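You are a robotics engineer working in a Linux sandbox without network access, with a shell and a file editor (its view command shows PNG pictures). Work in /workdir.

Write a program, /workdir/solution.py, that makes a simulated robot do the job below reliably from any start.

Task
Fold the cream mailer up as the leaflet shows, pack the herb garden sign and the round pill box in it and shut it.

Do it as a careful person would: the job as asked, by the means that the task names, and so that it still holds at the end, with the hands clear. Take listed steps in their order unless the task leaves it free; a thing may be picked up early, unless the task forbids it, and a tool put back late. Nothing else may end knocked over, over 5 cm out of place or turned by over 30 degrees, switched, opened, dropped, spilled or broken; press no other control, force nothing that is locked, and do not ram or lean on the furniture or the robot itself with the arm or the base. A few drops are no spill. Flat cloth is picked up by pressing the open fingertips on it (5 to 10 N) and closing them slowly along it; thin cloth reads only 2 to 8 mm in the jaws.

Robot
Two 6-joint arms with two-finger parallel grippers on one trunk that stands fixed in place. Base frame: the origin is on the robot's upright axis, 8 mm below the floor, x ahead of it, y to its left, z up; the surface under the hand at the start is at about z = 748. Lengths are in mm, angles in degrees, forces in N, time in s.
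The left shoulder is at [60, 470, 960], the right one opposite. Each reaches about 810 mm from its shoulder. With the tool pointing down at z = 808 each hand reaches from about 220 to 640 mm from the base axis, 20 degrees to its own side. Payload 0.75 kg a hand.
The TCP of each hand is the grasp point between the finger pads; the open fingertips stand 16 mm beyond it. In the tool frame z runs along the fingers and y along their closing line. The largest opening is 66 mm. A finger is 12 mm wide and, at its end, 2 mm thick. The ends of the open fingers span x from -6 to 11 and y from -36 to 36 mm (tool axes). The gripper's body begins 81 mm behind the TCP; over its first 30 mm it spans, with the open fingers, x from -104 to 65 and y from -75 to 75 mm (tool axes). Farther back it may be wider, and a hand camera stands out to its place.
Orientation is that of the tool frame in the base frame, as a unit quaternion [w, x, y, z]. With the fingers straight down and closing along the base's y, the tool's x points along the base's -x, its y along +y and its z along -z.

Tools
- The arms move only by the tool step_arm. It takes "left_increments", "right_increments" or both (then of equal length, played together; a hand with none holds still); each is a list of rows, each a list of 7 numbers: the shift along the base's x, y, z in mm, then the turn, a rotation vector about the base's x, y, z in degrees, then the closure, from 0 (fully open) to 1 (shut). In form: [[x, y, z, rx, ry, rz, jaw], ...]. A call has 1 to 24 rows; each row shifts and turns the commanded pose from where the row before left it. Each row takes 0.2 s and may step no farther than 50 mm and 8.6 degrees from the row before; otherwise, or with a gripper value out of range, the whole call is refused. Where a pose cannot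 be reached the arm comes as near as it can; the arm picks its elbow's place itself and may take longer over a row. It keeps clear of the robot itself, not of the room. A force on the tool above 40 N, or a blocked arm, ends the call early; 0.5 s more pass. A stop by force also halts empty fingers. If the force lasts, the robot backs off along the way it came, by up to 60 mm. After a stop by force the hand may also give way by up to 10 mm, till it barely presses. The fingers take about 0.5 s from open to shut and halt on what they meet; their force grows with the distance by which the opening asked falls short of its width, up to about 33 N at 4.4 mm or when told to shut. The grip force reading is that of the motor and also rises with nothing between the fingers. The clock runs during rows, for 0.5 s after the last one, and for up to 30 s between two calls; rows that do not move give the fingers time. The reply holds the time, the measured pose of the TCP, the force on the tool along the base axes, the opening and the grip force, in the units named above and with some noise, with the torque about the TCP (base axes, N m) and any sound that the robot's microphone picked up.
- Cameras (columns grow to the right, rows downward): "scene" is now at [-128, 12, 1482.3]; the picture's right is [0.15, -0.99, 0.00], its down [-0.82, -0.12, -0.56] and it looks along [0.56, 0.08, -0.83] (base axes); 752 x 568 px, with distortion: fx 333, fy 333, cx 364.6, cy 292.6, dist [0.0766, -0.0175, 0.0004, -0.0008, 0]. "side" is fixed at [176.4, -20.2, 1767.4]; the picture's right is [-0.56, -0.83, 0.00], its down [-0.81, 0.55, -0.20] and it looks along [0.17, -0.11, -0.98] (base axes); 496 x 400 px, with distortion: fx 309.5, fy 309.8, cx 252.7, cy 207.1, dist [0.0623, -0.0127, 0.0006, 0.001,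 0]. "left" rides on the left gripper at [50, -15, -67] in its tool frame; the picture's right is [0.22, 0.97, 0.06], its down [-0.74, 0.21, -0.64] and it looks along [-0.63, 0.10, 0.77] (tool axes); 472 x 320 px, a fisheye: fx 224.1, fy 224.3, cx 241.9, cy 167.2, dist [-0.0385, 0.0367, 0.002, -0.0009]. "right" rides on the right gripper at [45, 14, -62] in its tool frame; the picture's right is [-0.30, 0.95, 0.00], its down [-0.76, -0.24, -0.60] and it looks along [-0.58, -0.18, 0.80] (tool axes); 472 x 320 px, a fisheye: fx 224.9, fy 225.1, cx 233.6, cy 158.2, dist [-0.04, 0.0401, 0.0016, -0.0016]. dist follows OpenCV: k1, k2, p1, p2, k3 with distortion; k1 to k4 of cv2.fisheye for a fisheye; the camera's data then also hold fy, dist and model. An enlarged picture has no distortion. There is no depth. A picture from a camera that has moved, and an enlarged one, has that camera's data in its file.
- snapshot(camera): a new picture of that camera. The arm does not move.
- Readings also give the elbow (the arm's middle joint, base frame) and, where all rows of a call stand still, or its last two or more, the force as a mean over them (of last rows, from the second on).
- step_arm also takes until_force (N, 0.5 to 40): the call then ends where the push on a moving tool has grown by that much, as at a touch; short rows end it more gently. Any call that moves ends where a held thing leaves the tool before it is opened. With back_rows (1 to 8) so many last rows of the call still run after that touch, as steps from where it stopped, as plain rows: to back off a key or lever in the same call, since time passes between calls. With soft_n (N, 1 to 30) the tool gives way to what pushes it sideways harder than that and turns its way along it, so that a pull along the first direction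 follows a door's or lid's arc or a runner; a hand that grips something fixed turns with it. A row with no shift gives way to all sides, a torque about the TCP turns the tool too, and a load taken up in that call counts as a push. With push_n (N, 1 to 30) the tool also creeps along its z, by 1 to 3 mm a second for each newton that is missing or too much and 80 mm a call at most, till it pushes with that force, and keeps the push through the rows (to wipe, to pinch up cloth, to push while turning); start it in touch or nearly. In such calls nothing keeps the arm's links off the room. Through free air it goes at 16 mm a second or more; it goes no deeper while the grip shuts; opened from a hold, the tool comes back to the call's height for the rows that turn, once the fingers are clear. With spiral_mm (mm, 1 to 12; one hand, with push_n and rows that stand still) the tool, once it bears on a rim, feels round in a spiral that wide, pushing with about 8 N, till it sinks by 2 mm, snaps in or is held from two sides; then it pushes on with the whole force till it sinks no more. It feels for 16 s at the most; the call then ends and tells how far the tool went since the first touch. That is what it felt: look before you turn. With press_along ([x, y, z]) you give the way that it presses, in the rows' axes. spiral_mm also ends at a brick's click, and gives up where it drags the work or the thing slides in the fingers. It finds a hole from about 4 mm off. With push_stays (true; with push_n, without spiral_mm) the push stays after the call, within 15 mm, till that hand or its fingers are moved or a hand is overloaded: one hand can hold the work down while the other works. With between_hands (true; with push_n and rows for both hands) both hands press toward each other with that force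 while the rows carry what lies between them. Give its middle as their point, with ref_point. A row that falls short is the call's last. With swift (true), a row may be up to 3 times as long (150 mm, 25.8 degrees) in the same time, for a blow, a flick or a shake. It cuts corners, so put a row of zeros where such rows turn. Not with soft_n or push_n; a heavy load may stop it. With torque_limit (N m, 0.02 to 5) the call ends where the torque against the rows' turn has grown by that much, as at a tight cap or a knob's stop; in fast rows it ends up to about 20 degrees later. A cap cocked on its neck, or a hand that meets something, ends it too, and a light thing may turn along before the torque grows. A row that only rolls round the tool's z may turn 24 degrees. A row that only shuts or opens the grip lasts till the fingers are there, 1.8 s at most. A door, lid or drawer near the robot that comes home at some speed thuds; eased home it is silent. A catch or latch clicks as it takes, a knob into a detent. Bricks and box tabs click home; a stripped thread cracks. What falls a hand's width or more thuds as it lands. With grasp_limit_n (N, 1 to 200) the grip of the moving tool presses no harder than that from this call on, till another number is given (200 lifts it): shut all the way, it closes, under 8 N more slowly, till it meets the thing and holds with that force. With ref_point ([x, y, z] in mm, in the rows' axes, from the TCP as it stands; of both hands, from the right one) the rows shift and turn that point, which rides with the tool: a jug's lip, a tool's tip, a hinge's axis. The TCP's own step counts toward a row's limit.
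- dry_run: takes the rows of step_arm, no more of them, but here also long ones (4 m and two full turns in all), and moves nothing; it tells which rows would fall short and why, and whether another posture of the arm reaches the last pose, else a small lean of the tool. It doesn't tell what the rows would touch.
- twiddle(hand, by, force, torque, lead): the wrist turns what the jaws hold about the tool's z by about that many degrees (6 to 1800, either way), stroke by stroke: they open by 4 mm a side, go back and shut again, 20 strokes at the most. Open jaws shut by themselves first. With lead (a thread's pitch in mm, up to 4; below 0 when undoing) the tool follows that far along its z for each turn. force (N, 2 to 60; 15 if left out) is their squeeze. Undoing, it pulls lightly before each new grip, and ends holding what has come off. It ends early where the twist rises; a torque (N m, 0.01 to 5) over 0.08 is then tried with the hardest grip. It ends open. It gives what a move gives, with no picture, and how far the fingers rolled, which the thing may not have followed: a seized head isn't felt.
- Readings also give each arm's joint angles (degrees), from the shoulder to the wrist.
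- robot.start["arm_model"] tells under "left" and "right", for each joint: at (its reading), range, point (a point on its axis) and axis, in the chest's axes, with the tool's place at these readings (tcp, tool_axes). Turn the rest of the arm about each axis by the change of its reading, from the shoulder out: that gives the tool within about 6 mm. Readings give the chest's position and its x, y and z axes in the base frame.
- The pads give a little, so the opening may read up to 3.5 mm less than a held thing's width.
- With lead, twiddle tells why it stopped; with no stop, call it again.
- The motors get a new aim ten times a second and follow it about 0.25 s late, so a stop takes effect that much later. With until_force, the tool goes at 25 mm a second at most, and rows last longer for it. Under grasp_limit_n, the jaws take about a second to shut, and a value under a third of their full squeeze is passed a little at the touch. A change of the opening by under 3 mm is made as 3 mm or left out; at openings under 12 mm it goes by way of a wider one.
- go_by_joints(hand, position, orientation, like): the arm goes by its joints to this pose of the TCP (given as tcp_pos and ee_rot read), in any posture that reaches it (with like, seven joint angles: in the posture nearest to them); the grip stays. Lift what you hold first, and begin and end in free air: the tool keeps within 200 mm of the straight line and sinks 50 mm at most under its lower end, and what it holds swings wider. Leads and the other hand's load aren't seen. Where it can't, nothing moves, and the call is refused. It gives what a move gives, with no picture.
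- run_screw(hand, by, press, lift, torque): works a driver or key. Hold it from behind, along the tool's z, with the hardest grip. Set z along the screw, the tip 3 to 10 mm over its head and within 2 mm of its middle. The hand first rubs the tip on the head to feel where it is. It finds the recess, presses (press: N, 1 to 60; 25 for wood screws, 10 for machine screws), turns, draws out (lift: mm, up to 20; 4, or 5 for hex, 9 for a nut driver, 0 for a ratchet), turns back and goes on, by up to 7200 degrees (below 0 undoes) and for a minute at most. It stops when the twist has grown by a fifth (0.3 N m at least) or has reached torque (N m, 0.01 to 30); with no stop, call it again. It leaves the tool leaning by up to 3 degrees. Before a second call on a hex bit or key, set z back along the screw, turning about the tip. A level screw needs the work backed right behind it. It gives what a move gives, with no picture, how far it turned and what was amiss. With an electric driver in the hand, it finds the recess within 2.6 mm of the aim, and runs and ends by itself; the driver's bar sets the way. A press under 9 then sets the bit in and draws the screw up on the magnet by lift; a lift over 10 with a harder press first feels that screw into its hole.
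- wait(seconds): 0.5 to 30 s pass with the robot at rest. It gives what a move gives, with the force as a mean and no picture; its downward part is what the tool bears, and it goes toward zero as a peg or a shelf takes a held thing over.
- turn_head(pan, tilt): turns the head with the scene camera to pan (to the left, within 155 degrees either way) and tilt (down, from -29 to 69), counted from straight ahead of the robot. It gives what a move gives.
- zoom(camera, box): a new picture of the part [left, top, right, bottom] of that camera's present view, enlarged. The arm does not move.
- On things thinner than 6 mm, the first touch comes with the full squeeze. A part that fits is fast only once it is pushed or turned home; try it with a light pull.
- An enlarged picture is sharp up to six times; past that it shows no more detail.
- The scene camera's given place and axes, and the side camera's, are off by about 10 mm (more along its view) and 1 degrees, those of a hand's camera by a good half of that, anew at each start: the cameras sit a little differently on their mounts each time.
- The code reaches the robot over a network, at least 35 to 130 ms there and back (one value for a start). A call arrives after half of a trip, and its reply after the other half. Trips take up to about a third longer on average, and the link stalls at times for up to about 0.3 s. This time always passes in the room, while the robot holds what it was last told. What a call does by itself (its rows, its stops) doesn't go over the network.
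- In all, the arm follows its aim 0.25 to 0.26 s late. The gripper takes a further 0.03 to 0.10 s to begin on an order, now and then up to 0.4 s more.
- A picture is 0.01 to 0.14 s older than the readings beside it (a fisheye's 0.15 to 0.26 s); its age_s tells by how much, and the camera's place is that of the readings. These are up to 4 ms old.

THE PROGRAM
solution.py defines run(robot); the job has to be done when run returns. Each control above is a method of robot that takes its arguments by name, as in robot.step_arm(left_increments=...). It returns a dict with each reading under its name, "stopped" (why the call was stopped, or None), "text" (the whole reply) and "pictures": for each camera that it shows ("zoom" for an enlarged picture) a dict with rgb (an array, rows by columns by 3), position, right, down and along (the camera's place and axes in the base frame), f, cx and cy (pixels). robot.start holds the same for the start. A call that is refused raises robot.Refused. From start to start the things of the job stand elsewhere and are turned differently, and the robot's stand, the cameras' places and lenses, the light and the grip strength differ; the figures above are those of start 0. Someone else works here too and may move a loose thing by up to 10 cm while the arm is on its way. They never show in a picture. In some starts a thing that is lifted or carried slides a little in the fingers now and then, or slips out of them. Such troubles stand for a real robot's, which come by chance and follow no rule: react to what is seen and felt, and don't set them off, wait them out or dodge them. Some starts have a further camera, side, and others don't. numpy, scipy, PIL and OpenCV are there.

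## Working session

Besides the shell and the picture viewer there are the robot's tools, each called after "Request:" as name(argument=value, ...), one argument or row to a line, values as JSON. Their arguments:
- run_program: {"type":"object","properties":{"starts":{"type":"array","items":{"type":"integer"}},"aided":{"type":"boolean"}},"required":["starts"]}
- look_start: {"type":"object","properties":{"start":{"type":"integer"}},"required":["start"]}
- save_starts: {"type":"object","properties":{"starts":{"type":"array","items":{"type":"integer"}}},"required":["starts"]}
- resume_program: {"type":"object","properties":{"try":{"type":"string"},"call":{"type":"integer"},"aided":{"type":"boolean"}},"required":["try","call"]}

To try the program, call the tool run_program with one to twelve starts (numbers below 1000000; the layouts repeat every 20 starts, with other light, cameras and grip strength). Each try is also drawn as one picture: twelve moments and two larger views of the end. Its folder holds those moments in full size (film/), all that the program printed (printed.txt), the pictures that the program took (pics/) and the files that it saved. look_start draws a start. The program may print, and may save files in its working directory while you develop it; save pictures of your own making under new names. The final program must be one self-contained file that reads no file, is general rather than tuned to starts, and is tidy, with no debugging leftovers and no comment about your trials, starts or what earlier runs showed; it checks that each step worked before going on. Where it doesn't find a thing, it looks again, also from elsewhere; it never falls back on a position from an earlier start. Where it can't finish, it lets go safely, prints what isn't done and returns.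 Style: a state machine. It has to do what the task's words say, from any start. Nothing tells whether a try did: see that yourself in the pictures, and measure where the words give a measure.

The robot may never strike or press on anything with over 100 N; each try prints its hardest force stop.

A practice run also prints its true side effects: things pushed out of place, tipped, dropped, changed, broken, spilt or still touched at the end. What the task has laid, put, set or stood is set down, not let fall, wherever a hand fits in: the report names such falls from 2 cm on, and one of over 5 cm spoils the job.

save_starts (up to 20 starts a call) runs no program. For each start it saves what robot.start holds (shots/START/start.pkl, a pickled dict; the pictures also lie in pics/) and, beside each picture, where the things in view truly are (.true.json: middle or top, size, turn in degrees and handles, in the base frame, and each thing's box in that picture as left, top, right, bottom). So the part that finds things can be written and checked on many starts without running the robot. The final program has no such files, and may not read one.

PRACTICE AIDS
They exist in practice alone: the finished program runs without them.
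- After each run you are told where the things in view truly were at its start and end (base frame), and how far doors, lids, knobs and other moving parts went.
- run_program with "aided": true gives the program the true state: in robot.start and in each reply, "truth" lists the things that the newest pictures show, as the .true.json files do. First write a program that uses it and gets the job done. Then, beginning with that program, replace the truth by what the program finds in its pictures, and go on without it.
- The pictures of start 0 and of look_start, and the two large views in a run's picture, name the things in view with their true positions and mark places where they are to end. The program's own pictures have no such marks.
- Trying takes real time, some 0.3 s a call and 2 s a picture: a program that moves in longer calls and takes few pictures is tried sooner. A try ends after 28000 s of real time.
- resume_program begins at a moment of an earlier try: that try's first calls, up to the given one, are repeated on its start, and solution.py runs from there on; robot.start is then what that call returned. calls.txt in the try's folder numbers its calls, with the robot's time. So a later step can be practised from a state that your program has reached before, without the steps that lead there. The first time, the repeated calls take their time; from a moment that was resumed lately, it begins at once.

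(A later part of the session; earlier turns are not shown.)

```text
truly, at the end (base frame, mm): cream mailer middle [394.0, -29.0, 735.0], turned -90.0 degrees; herb garden sign middle [400.0, -62.0, 745.0], turned -179.0 degrees; round pill box middle [400.0, 2.0, 745.0], turned 113.0 degrees; cream mailer right wall top middle [394.0, -114.0, 796.0], turned to 93.3 degrees (shut 90.0, open 0.0); cream mailer left wall top middle [394.0, 56.0, 796.0], turned to 93.6 degrees (shut 90.0, open 0.0); cream mailer right outer wall middle [394.0, -118.0, 765.0], turned to 89.6 degrees (shut 90.0, open 0.0); cream mailer left outer wall middle [394.0, 59.0, 765.0], turned to 89.6 degrees (shut 90.0, open 0.0); cream mailer right front ear middle [363.0, -114.0, 764.0], turned to 89.5 degrees (shut 90.0, open 0.0); cream mailer right inner wall middle [394.0, -110.0, 765.0], turned to 86.0 degrees (shut 90.0, open 0.0); cream mailer right lid wing middle [395.0, -106.0, 771.0], turned to 89.5 degrees (shut 90.0, open 0.0); cream mailer left front ear middle [363.0, 56.0, 764.0], turned to 89.5 degrees (shut 90.0, open 0.0); cream mailer right back ear middle [423.0, -114.0, 763.0], turned to 89.5 degrees (shut 90.0, open 0.0); cream mailer left inner wall middle [394.0, 52.0, 765.0], turned to 85.8 degrees (shut 90.0, open 0.0); cream mailer left lid wing middle [395.0, 48.0, 771.0], turned to 89.8 degrees (shut 90.0, open 0.0); cream mailer left back ear middle [423.0, 56.0, 763.0], turned to 89.5 degrees (shut 90.0, open 0.0); cream mailer lid middle [394.0, -29.0, 793.0], turned to 91.3 degrees (shut 90.0, open 0.0)
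truly, parts that move: cream mailer right front ear turns from 90 (shut) to 0 (open) degrees: -0 at the start, -6 to 163.5 on the way, 89.5 at the end; cream mailer right outer wall turns from 90 (shut) to 0 (open) degrees: -0 at the start, -0 to 95 on the way, 89.6 at the end; cream mailer right wall top turns from 90 (shut) to 0 (open) degrees: 0 at the start, 0 to 97.8 on the way, 93.3 at the end; cream mailer front wall turns from 90 (shut) to 0 (open) degrees: 0 at the start, 0 to 141.2 on the way, 89.2 at the end; cream mailer right inner wall turns from 90 (shut) to 0 (open) degrees: 0 at the start, 0 to 109.5 on the way, 86 at the end; cream mailer lid turns from 90 (shut) to 0 (open) degrees: -0 at the start, -1.2 to 91.3 on the way, 91.3 at the end; cream mailer left lid wing turns from 90 (shut) to 0 (open) degrees: 0 at the start, 0 to 172 on the way, 89.8 at the end; cream mailer tuck flap turns from 90 (shut) to 0 (open) degrees: -0 at the start, -0 to 120.9 on the way, 88.2 at the end
The mailer is folded, packed and shut.

start 239: the program ran to its end; ended at 746 s after 432 calls; force stops 0; side effects: none; picture: runs/086_start239/film.png
truly, at the start (base frame, mm): cream mailer middle [261.0, -113.0, 732.0], turned -94.0 degrees; herb garden sign middle [289.0, -440.0, 738.0], turned 104.0 degrees; cream mailer inside top [265.0, -113.0, 734.0], turned -94.0 degrees; round pill box middle [362.0, 179.0, 739.0], turned -169.0 degrees; cream mailer left outer wall middle [269.0, 6.0, 732.0], turned to -0.0 degrees (shut 90.0, open 0.0); cream mailer left wall top middle [271.0, 40.0, 732.0], turned to 0.0 degrees (shut 90.0, open 0.0); cream mailer left back ear middle [351.0, -10.0, 732.0], turned to 0.0 degrees (shut 90.0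, open 0.0); cream mailer left inner wall middle [273.0, 73.0, 732.0], turned to 0.0 degrees (shut 90.0, open 0.0); cream mailer left front ear middle [185.0, 1.0, 732.0], turned to -0.0 degrees (shut 90.0, open 0.0); cream mailer back wall middle [345.0, -119.0, 732.0], turned to -0.0 degrees (shut 90.0, open 0.0); cream mailer right lid wing middle [421.0, -223.0, 732.0], turned to 0.0 degrees (shut 90.0, open 0.0); cream mailer left lid wing middle [435.0, -25.0, 732.0], turned to 0.0 degrees (shut 90.0, open 0.0); cream mailer front wall middle [177.0, -107.0, 732.0], turned to -0.0 degrees (shut 90.0, open 0.0); cream mailer right back ear middle [336.0, -227.0, 732.0], turned to 0.0 degrees (shut 90.0, open 0.0); cream mailer right inner wall middle [248.0, -299.0, 732.0], turned to 0.0 degrees (shut 90.0, open 0.0); cream mailer right wall top middle [250.0, -265.0, 732.0], turned to 0.0 degrees (shut 90.0, open 0.0)
truly, at the end (base frame, mm): cream mailer middle [388.0, -28.0, 732.0], turned -90.0 degrees; herb garden sign middle [393.0, -59.0, 741.0], turned -180.0 degrees; cream mailer inside top [392.0, -28.0, 734.0], turned -90.0 degrees; round pill box middle [397.0, 4.0, 742.0], turned 92.0 degrees; cream mailer right wall top middle [388.0, -113.0, 793.0], turned to 93.1 degrees (shut 90.0, open 0.0); cream mailer left wall top middle [388.0, 57.0, 793.0], turned to 93.8 degrees (shut 90.0, open 0.0); cream mailer right outer wall middle [388.0, -116.0, 763.0], turned to 89.6 degrees (shut 90.0, open 0.0); cream mailer right front ear middle [357.0, -113.0, 762.0], turned to 89.5 degrees (shut 90.0, open 0.0); cream mailer left outer wall middle [388.0, 61.0, 763.0], turned to 89.6 degrees (shut 90.0, open 0.0); cream mailer right lid wing middle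 [389.0, -105.0, 768.0], turned to 89.3 degrees (shut 90.0, open 0.0); cream mailer right inner wall middle [388.0, -109.0, 763.0], turned to 86.2 degrees (shut 90.0, open 0.0); cream mailer right back ear middle [417.0, -113.0, 761.0], turned to 89.5 degrees (shut 90.0, open 0.0); cream mailer left front ear middle [357.0, 57.0, 762.0], turned to 89.5 degrees (shut 90.0, open 0.0); cream mailer left inner wall middle [388.0, 53.0, 763.0], turned to 85.5 degrees (shut 90.0, open 0.0); cream mailer left lid wing middle [389.0, 49.0, 768.0], turned to 91.3 degrees (shut 90.0, open 0.0); cream mailer left back ear middle [417.0, 57.0, 761.0], turned to 89.5 degrees (shut 90.0, open 0.0)
truly, parts that move: cream mailer left outer wall turns from 90 (shut) to 0 (open) degrees: -0 at the start, -5.9 to 90.4 on the way, 89.6 at the end; cream mailer left wall top turns from 90 (shut) to 0 (open) degrees: 0 at the start, -0.3 to 100.3 on the way, 93.8 at the end; cream mailer left back ear turns from 90 (shut) to 0 (open) degrees: 0 at the start, -9 to 169.1 on the way, 89.5 at the end; cream mailer left inner wall turns from 90 (shut) to 0 (open) degrees: 0 at the start, 0 to 108.3 on the way, 85.5 at the end; cream mailer left front ear turns from 90 (shut) to 0 (open) degrees: -0 at the start, -6.4 to 163.7 on the way, 89.5 at the end; cream mailer back wall turns from 90 (shut) to 0 (open) degrees: -0 at the start, -0 to 142.3 on the way, 91.2 at the end; cream mailer right lid wing turns from 90 (shut) to 0 (open) degrees: 0 at the start, -0.9 to 171.6 on the way, 89.3 at the end; cream mailer left lid wing turns from 90 (shut) to 0 (open) degrees: 0 at the start, 0 to 172 on the way, 91.3 at the end
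Could not fold the back wall up: the crease of the back panel stands at only 1 degrees.
The mailer is folded, packed and shut.
```

```bash
cd /workdir; ls runs/086_start224/pics | tail -30; cat tools/mont.py; tail -45 runs/086_start224/calls.txt | tr '\n' ';'
```

```text
412_zoom.json
412_zoom.png
413_zoom.json
413_zoom.png
416_zoom.json
416_zoom.png
425_zoom.json
425_zoom.png
427_zoom.json
427_zoom.png
430_zoom.json
430_zoom.png
434_zoom.json
434_zoom.png
443_zoom.json
443_zoom.png
445_left.json
445_left.png
446_right.json
446_right.png
457_zoom.json
457_zoom.png
460_zoom.json
460_zoom.png
471_zoom.json
471_zoom.png
473_left.json
473_left.png
474_right.json
474_right.png
import sys, cv2, numpy as np
def mont(files, out, cols=3, w=500, label=True):
    ims=[]
    for f in files:
        im=cv2.imread(f) if isinstance(f,str) else f
        h=int(im.shape[0]*w/im.shape[1]); im=cv2.resize(im,(w,h),interpolation=cv2.INTER_AREA if w<im.shape[1] else cv2.INTER_CUBIC)
        if label and isinstance(f,str): cv2.putText(im,f.split('/')[-1][:-4],(4,14),0,0.5,(0,255,255),1)
        ims.append(im)
    H=max(i.shape[0] for i in ims)
    ims=[np.pad(i,((0,H-i.shape[0]),(0,0),(0,0))) for i in ims]
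    while len(ims)%cols: ims.append(np.zeros_like(ims[0]))
    cv2.imwrite(out,np.vstack([np.hstack(ims[i:i+cols]) for i in range(0,len(ims),cols)]))
if __name__=='__main__':
    mont(sys.argv[4:],sys.argv[1],int(sys.argv[2]),int(sys.argv[3]))
380 666.0 s step_arm;381 666.1 s zoom;382 669.6 s step_arm;383 672.7 s step_arm;384 674.0 s step_arm;385 674.1 s zoom;386 676.5 s step_arm;387 678.6 s step_arm;388 681.6 s step_arm;389 684.0 s step_arm;390 685.0 s step_arm;391 686.6 s step_arm;392 689.0 s step_arm;393 689.0 s zoom;394 690.9 s step_arm;395 691.0 s snapshot;396 691.1 s snapshot;397 692.7 s step_arm;398 693.8 s step_arm;399 695.4 s step_arm;400 696.6 s step_arm;401 697.8 s step_arm;402 698.8 s step_arm;403 700.4 s step_arm;404 701.5 s step_arm;405 702.7 s step_arm;406 703.9 s step_arm;407 704.0 s zoom;408 706.5 s step_arm;409 708.5 s step_arm;410 708.5 s zoom;411 711.6 s step_arm;412 713.8 s step_arm;413 715.2 s step_arm;414 717.4 s step_arm;415 719.0 s step_arm;416 722.0 s step_arm;417 724.4 s step_arm;418 725.8 s step_arm;419 728.2 s step_arm;420 728.3 s zoom;421 730.2 s step_arm;422 730.2 s snapshot;423 730.3 s snapshot;424 731.9 s step_arm;
```

View /workdir/runs/086_start224/film.png

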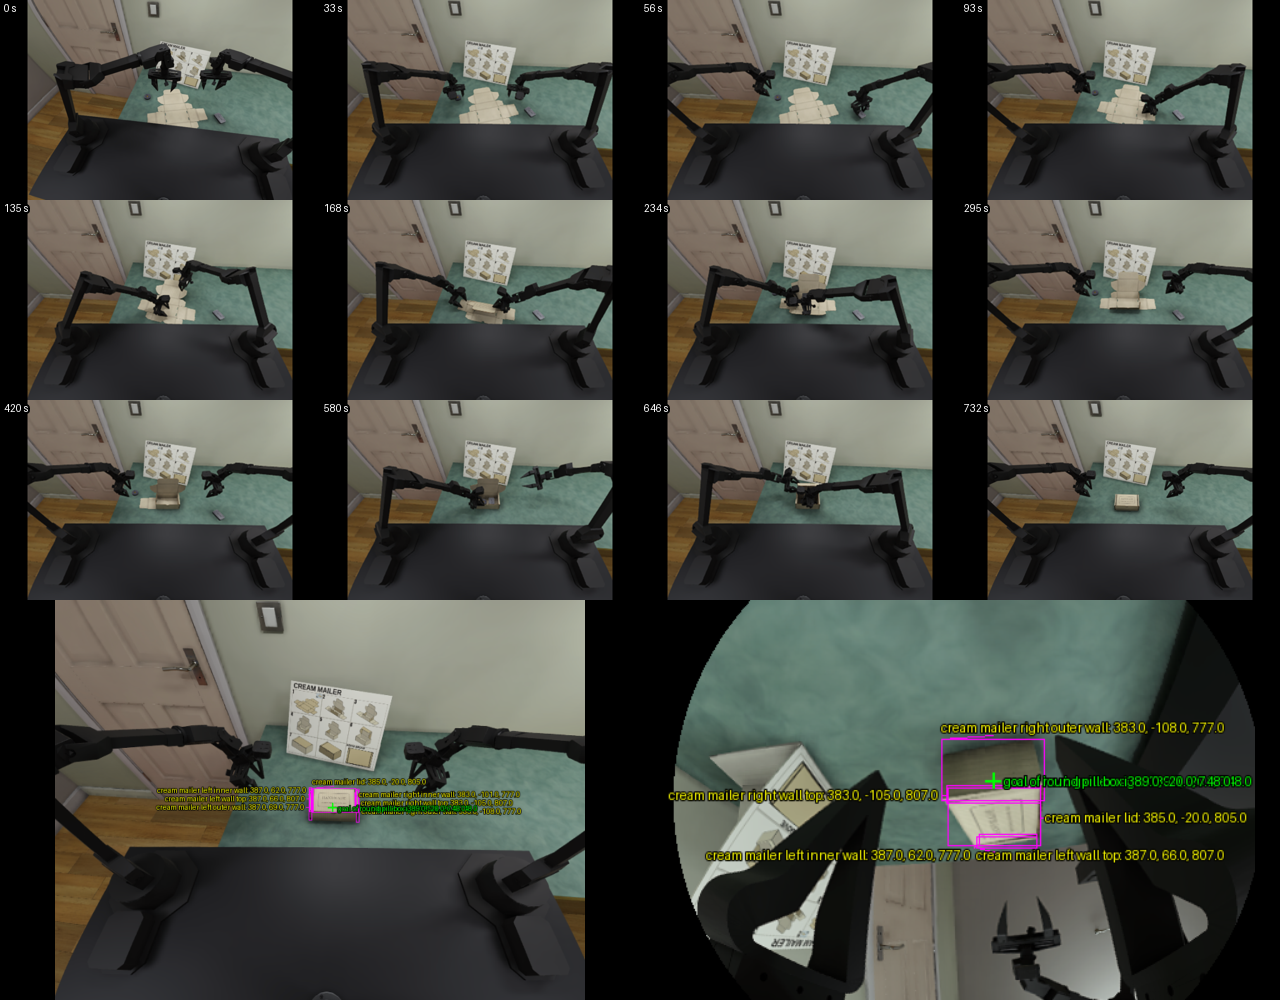

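```bash
cd /workdir && P=runs/086_start224/pics; L=$(ls $P/*_left.png | tail -3 | head -1); python3 tools/mont.py tmp/m.png 4 420 $L $P/427_zoom.png $P/434_zoom.png $P/443_zoom.png $P/445_left.png $P/446_right.png $P/457_zoom.png $P/460_zoom.png $P/471_zoom.png $P/473_left.png $P/474_right.png
F=""; for s in 224 227 230 231 232 233 234 235 236 237 238 239; do F="$F $(ls runs/086_start$s/pics/*_zoom.png | tail -1)"; done; python3 tools/mont.py tmp/ends.png 4 420 $F
```

```text
(no output)
```

View /workdir/tmp/m.png

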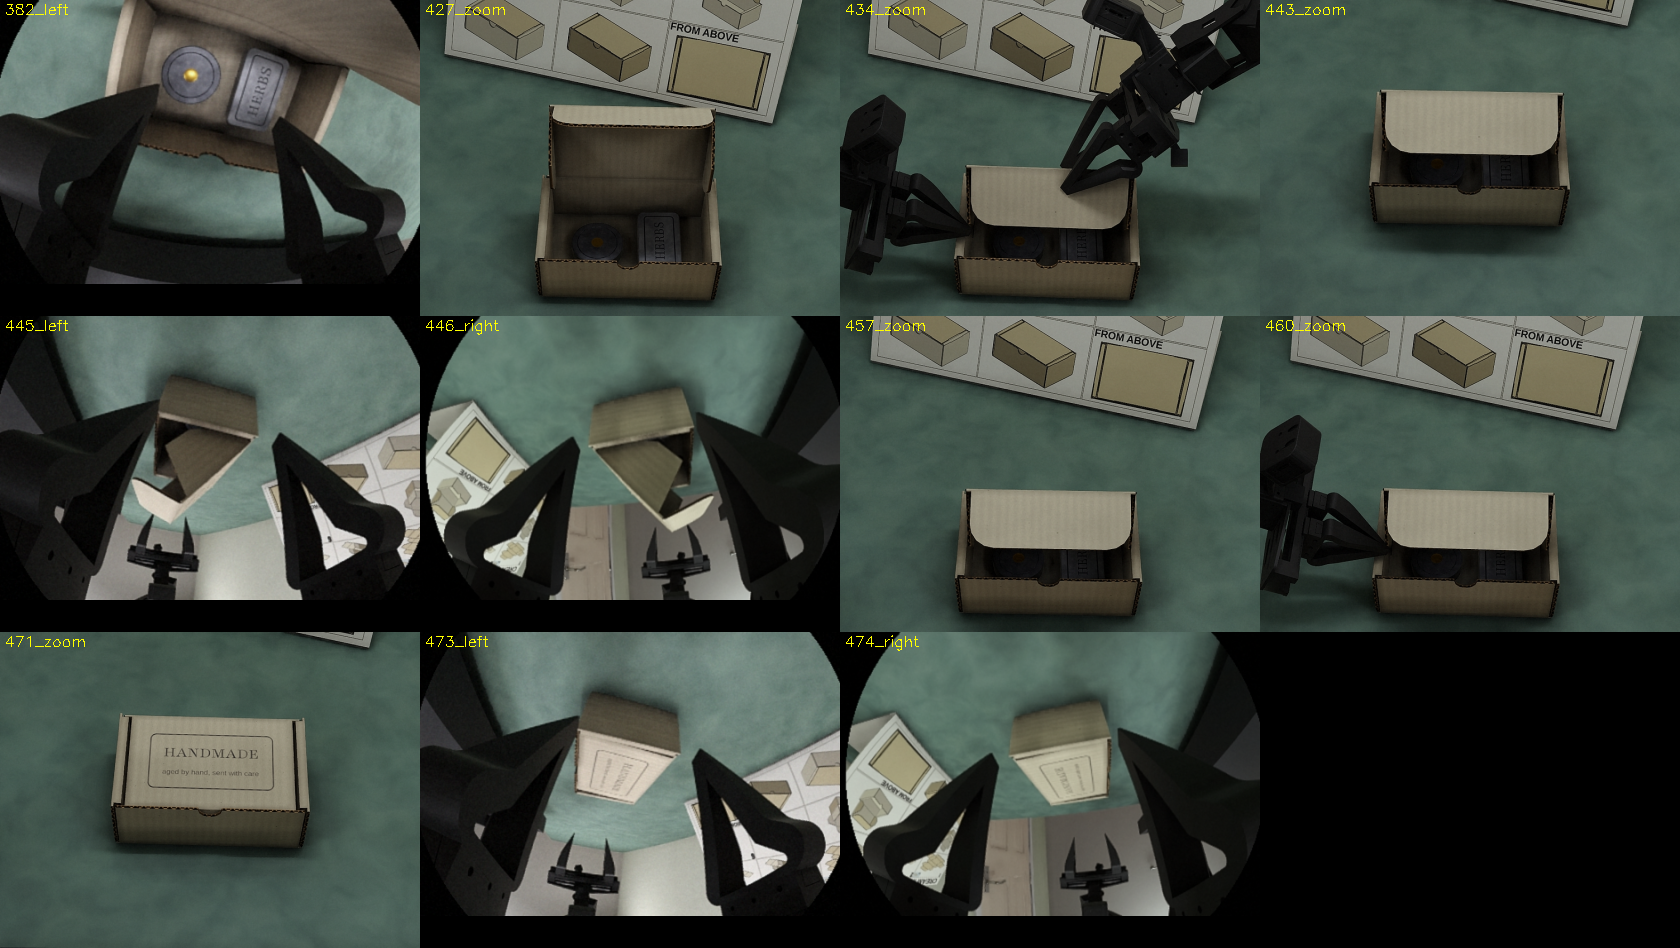

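View /workdir/tmp/ends.png

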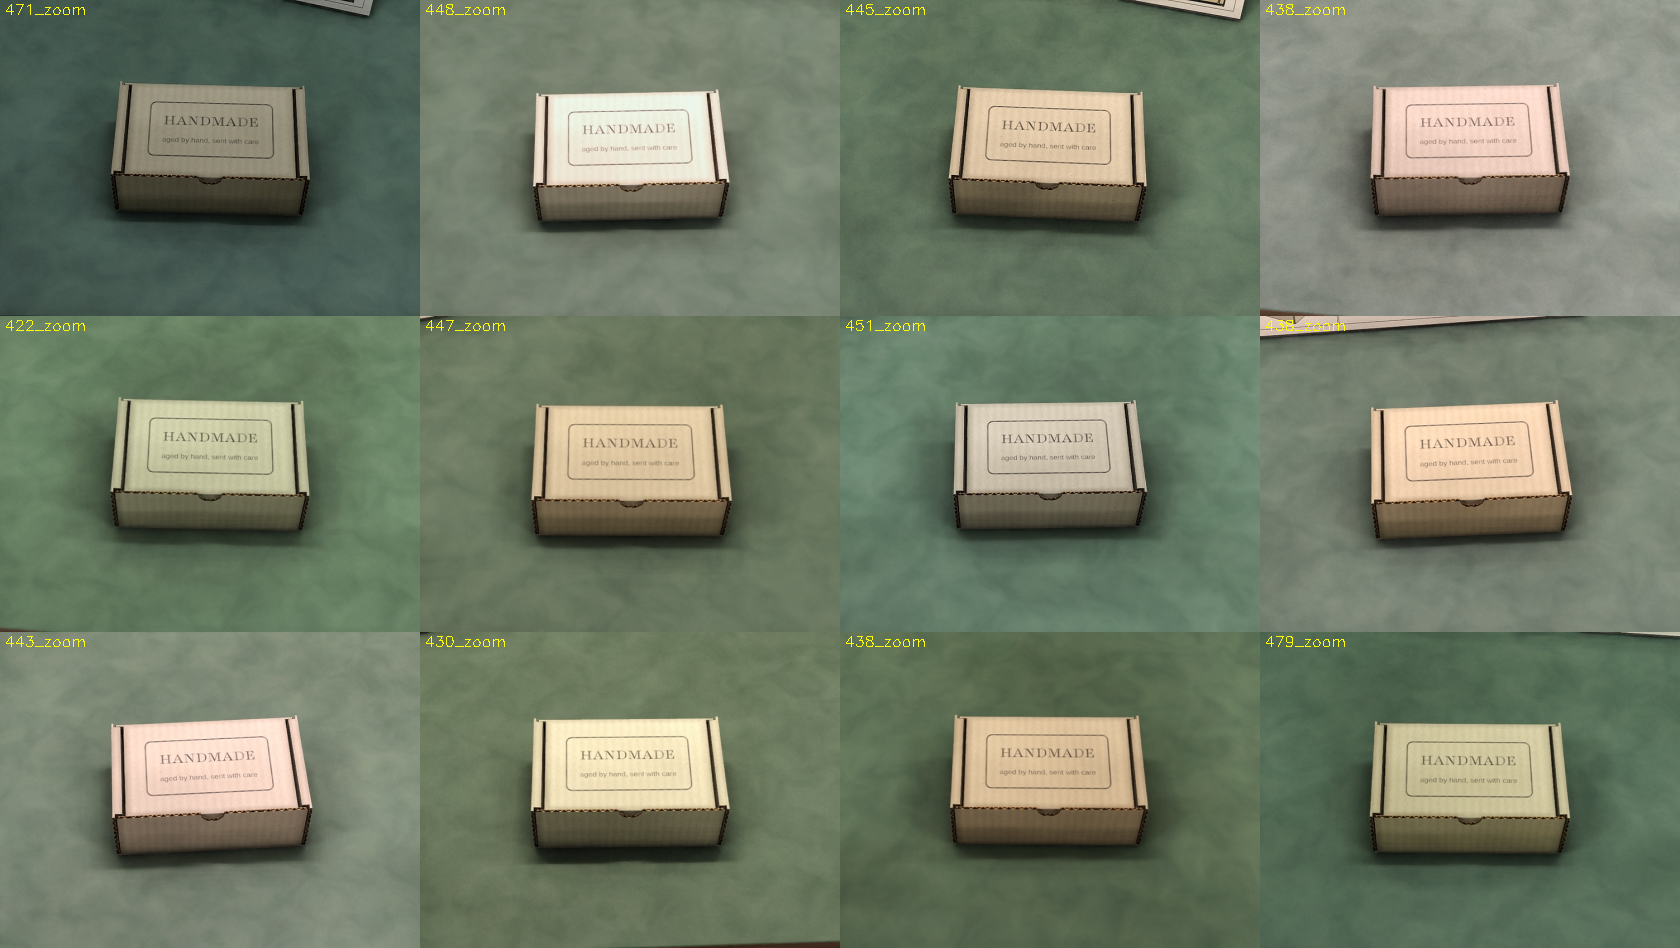

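```bash
cd /workdir; cmp solution.py old/final086.py && echo same
```

```text
same
```

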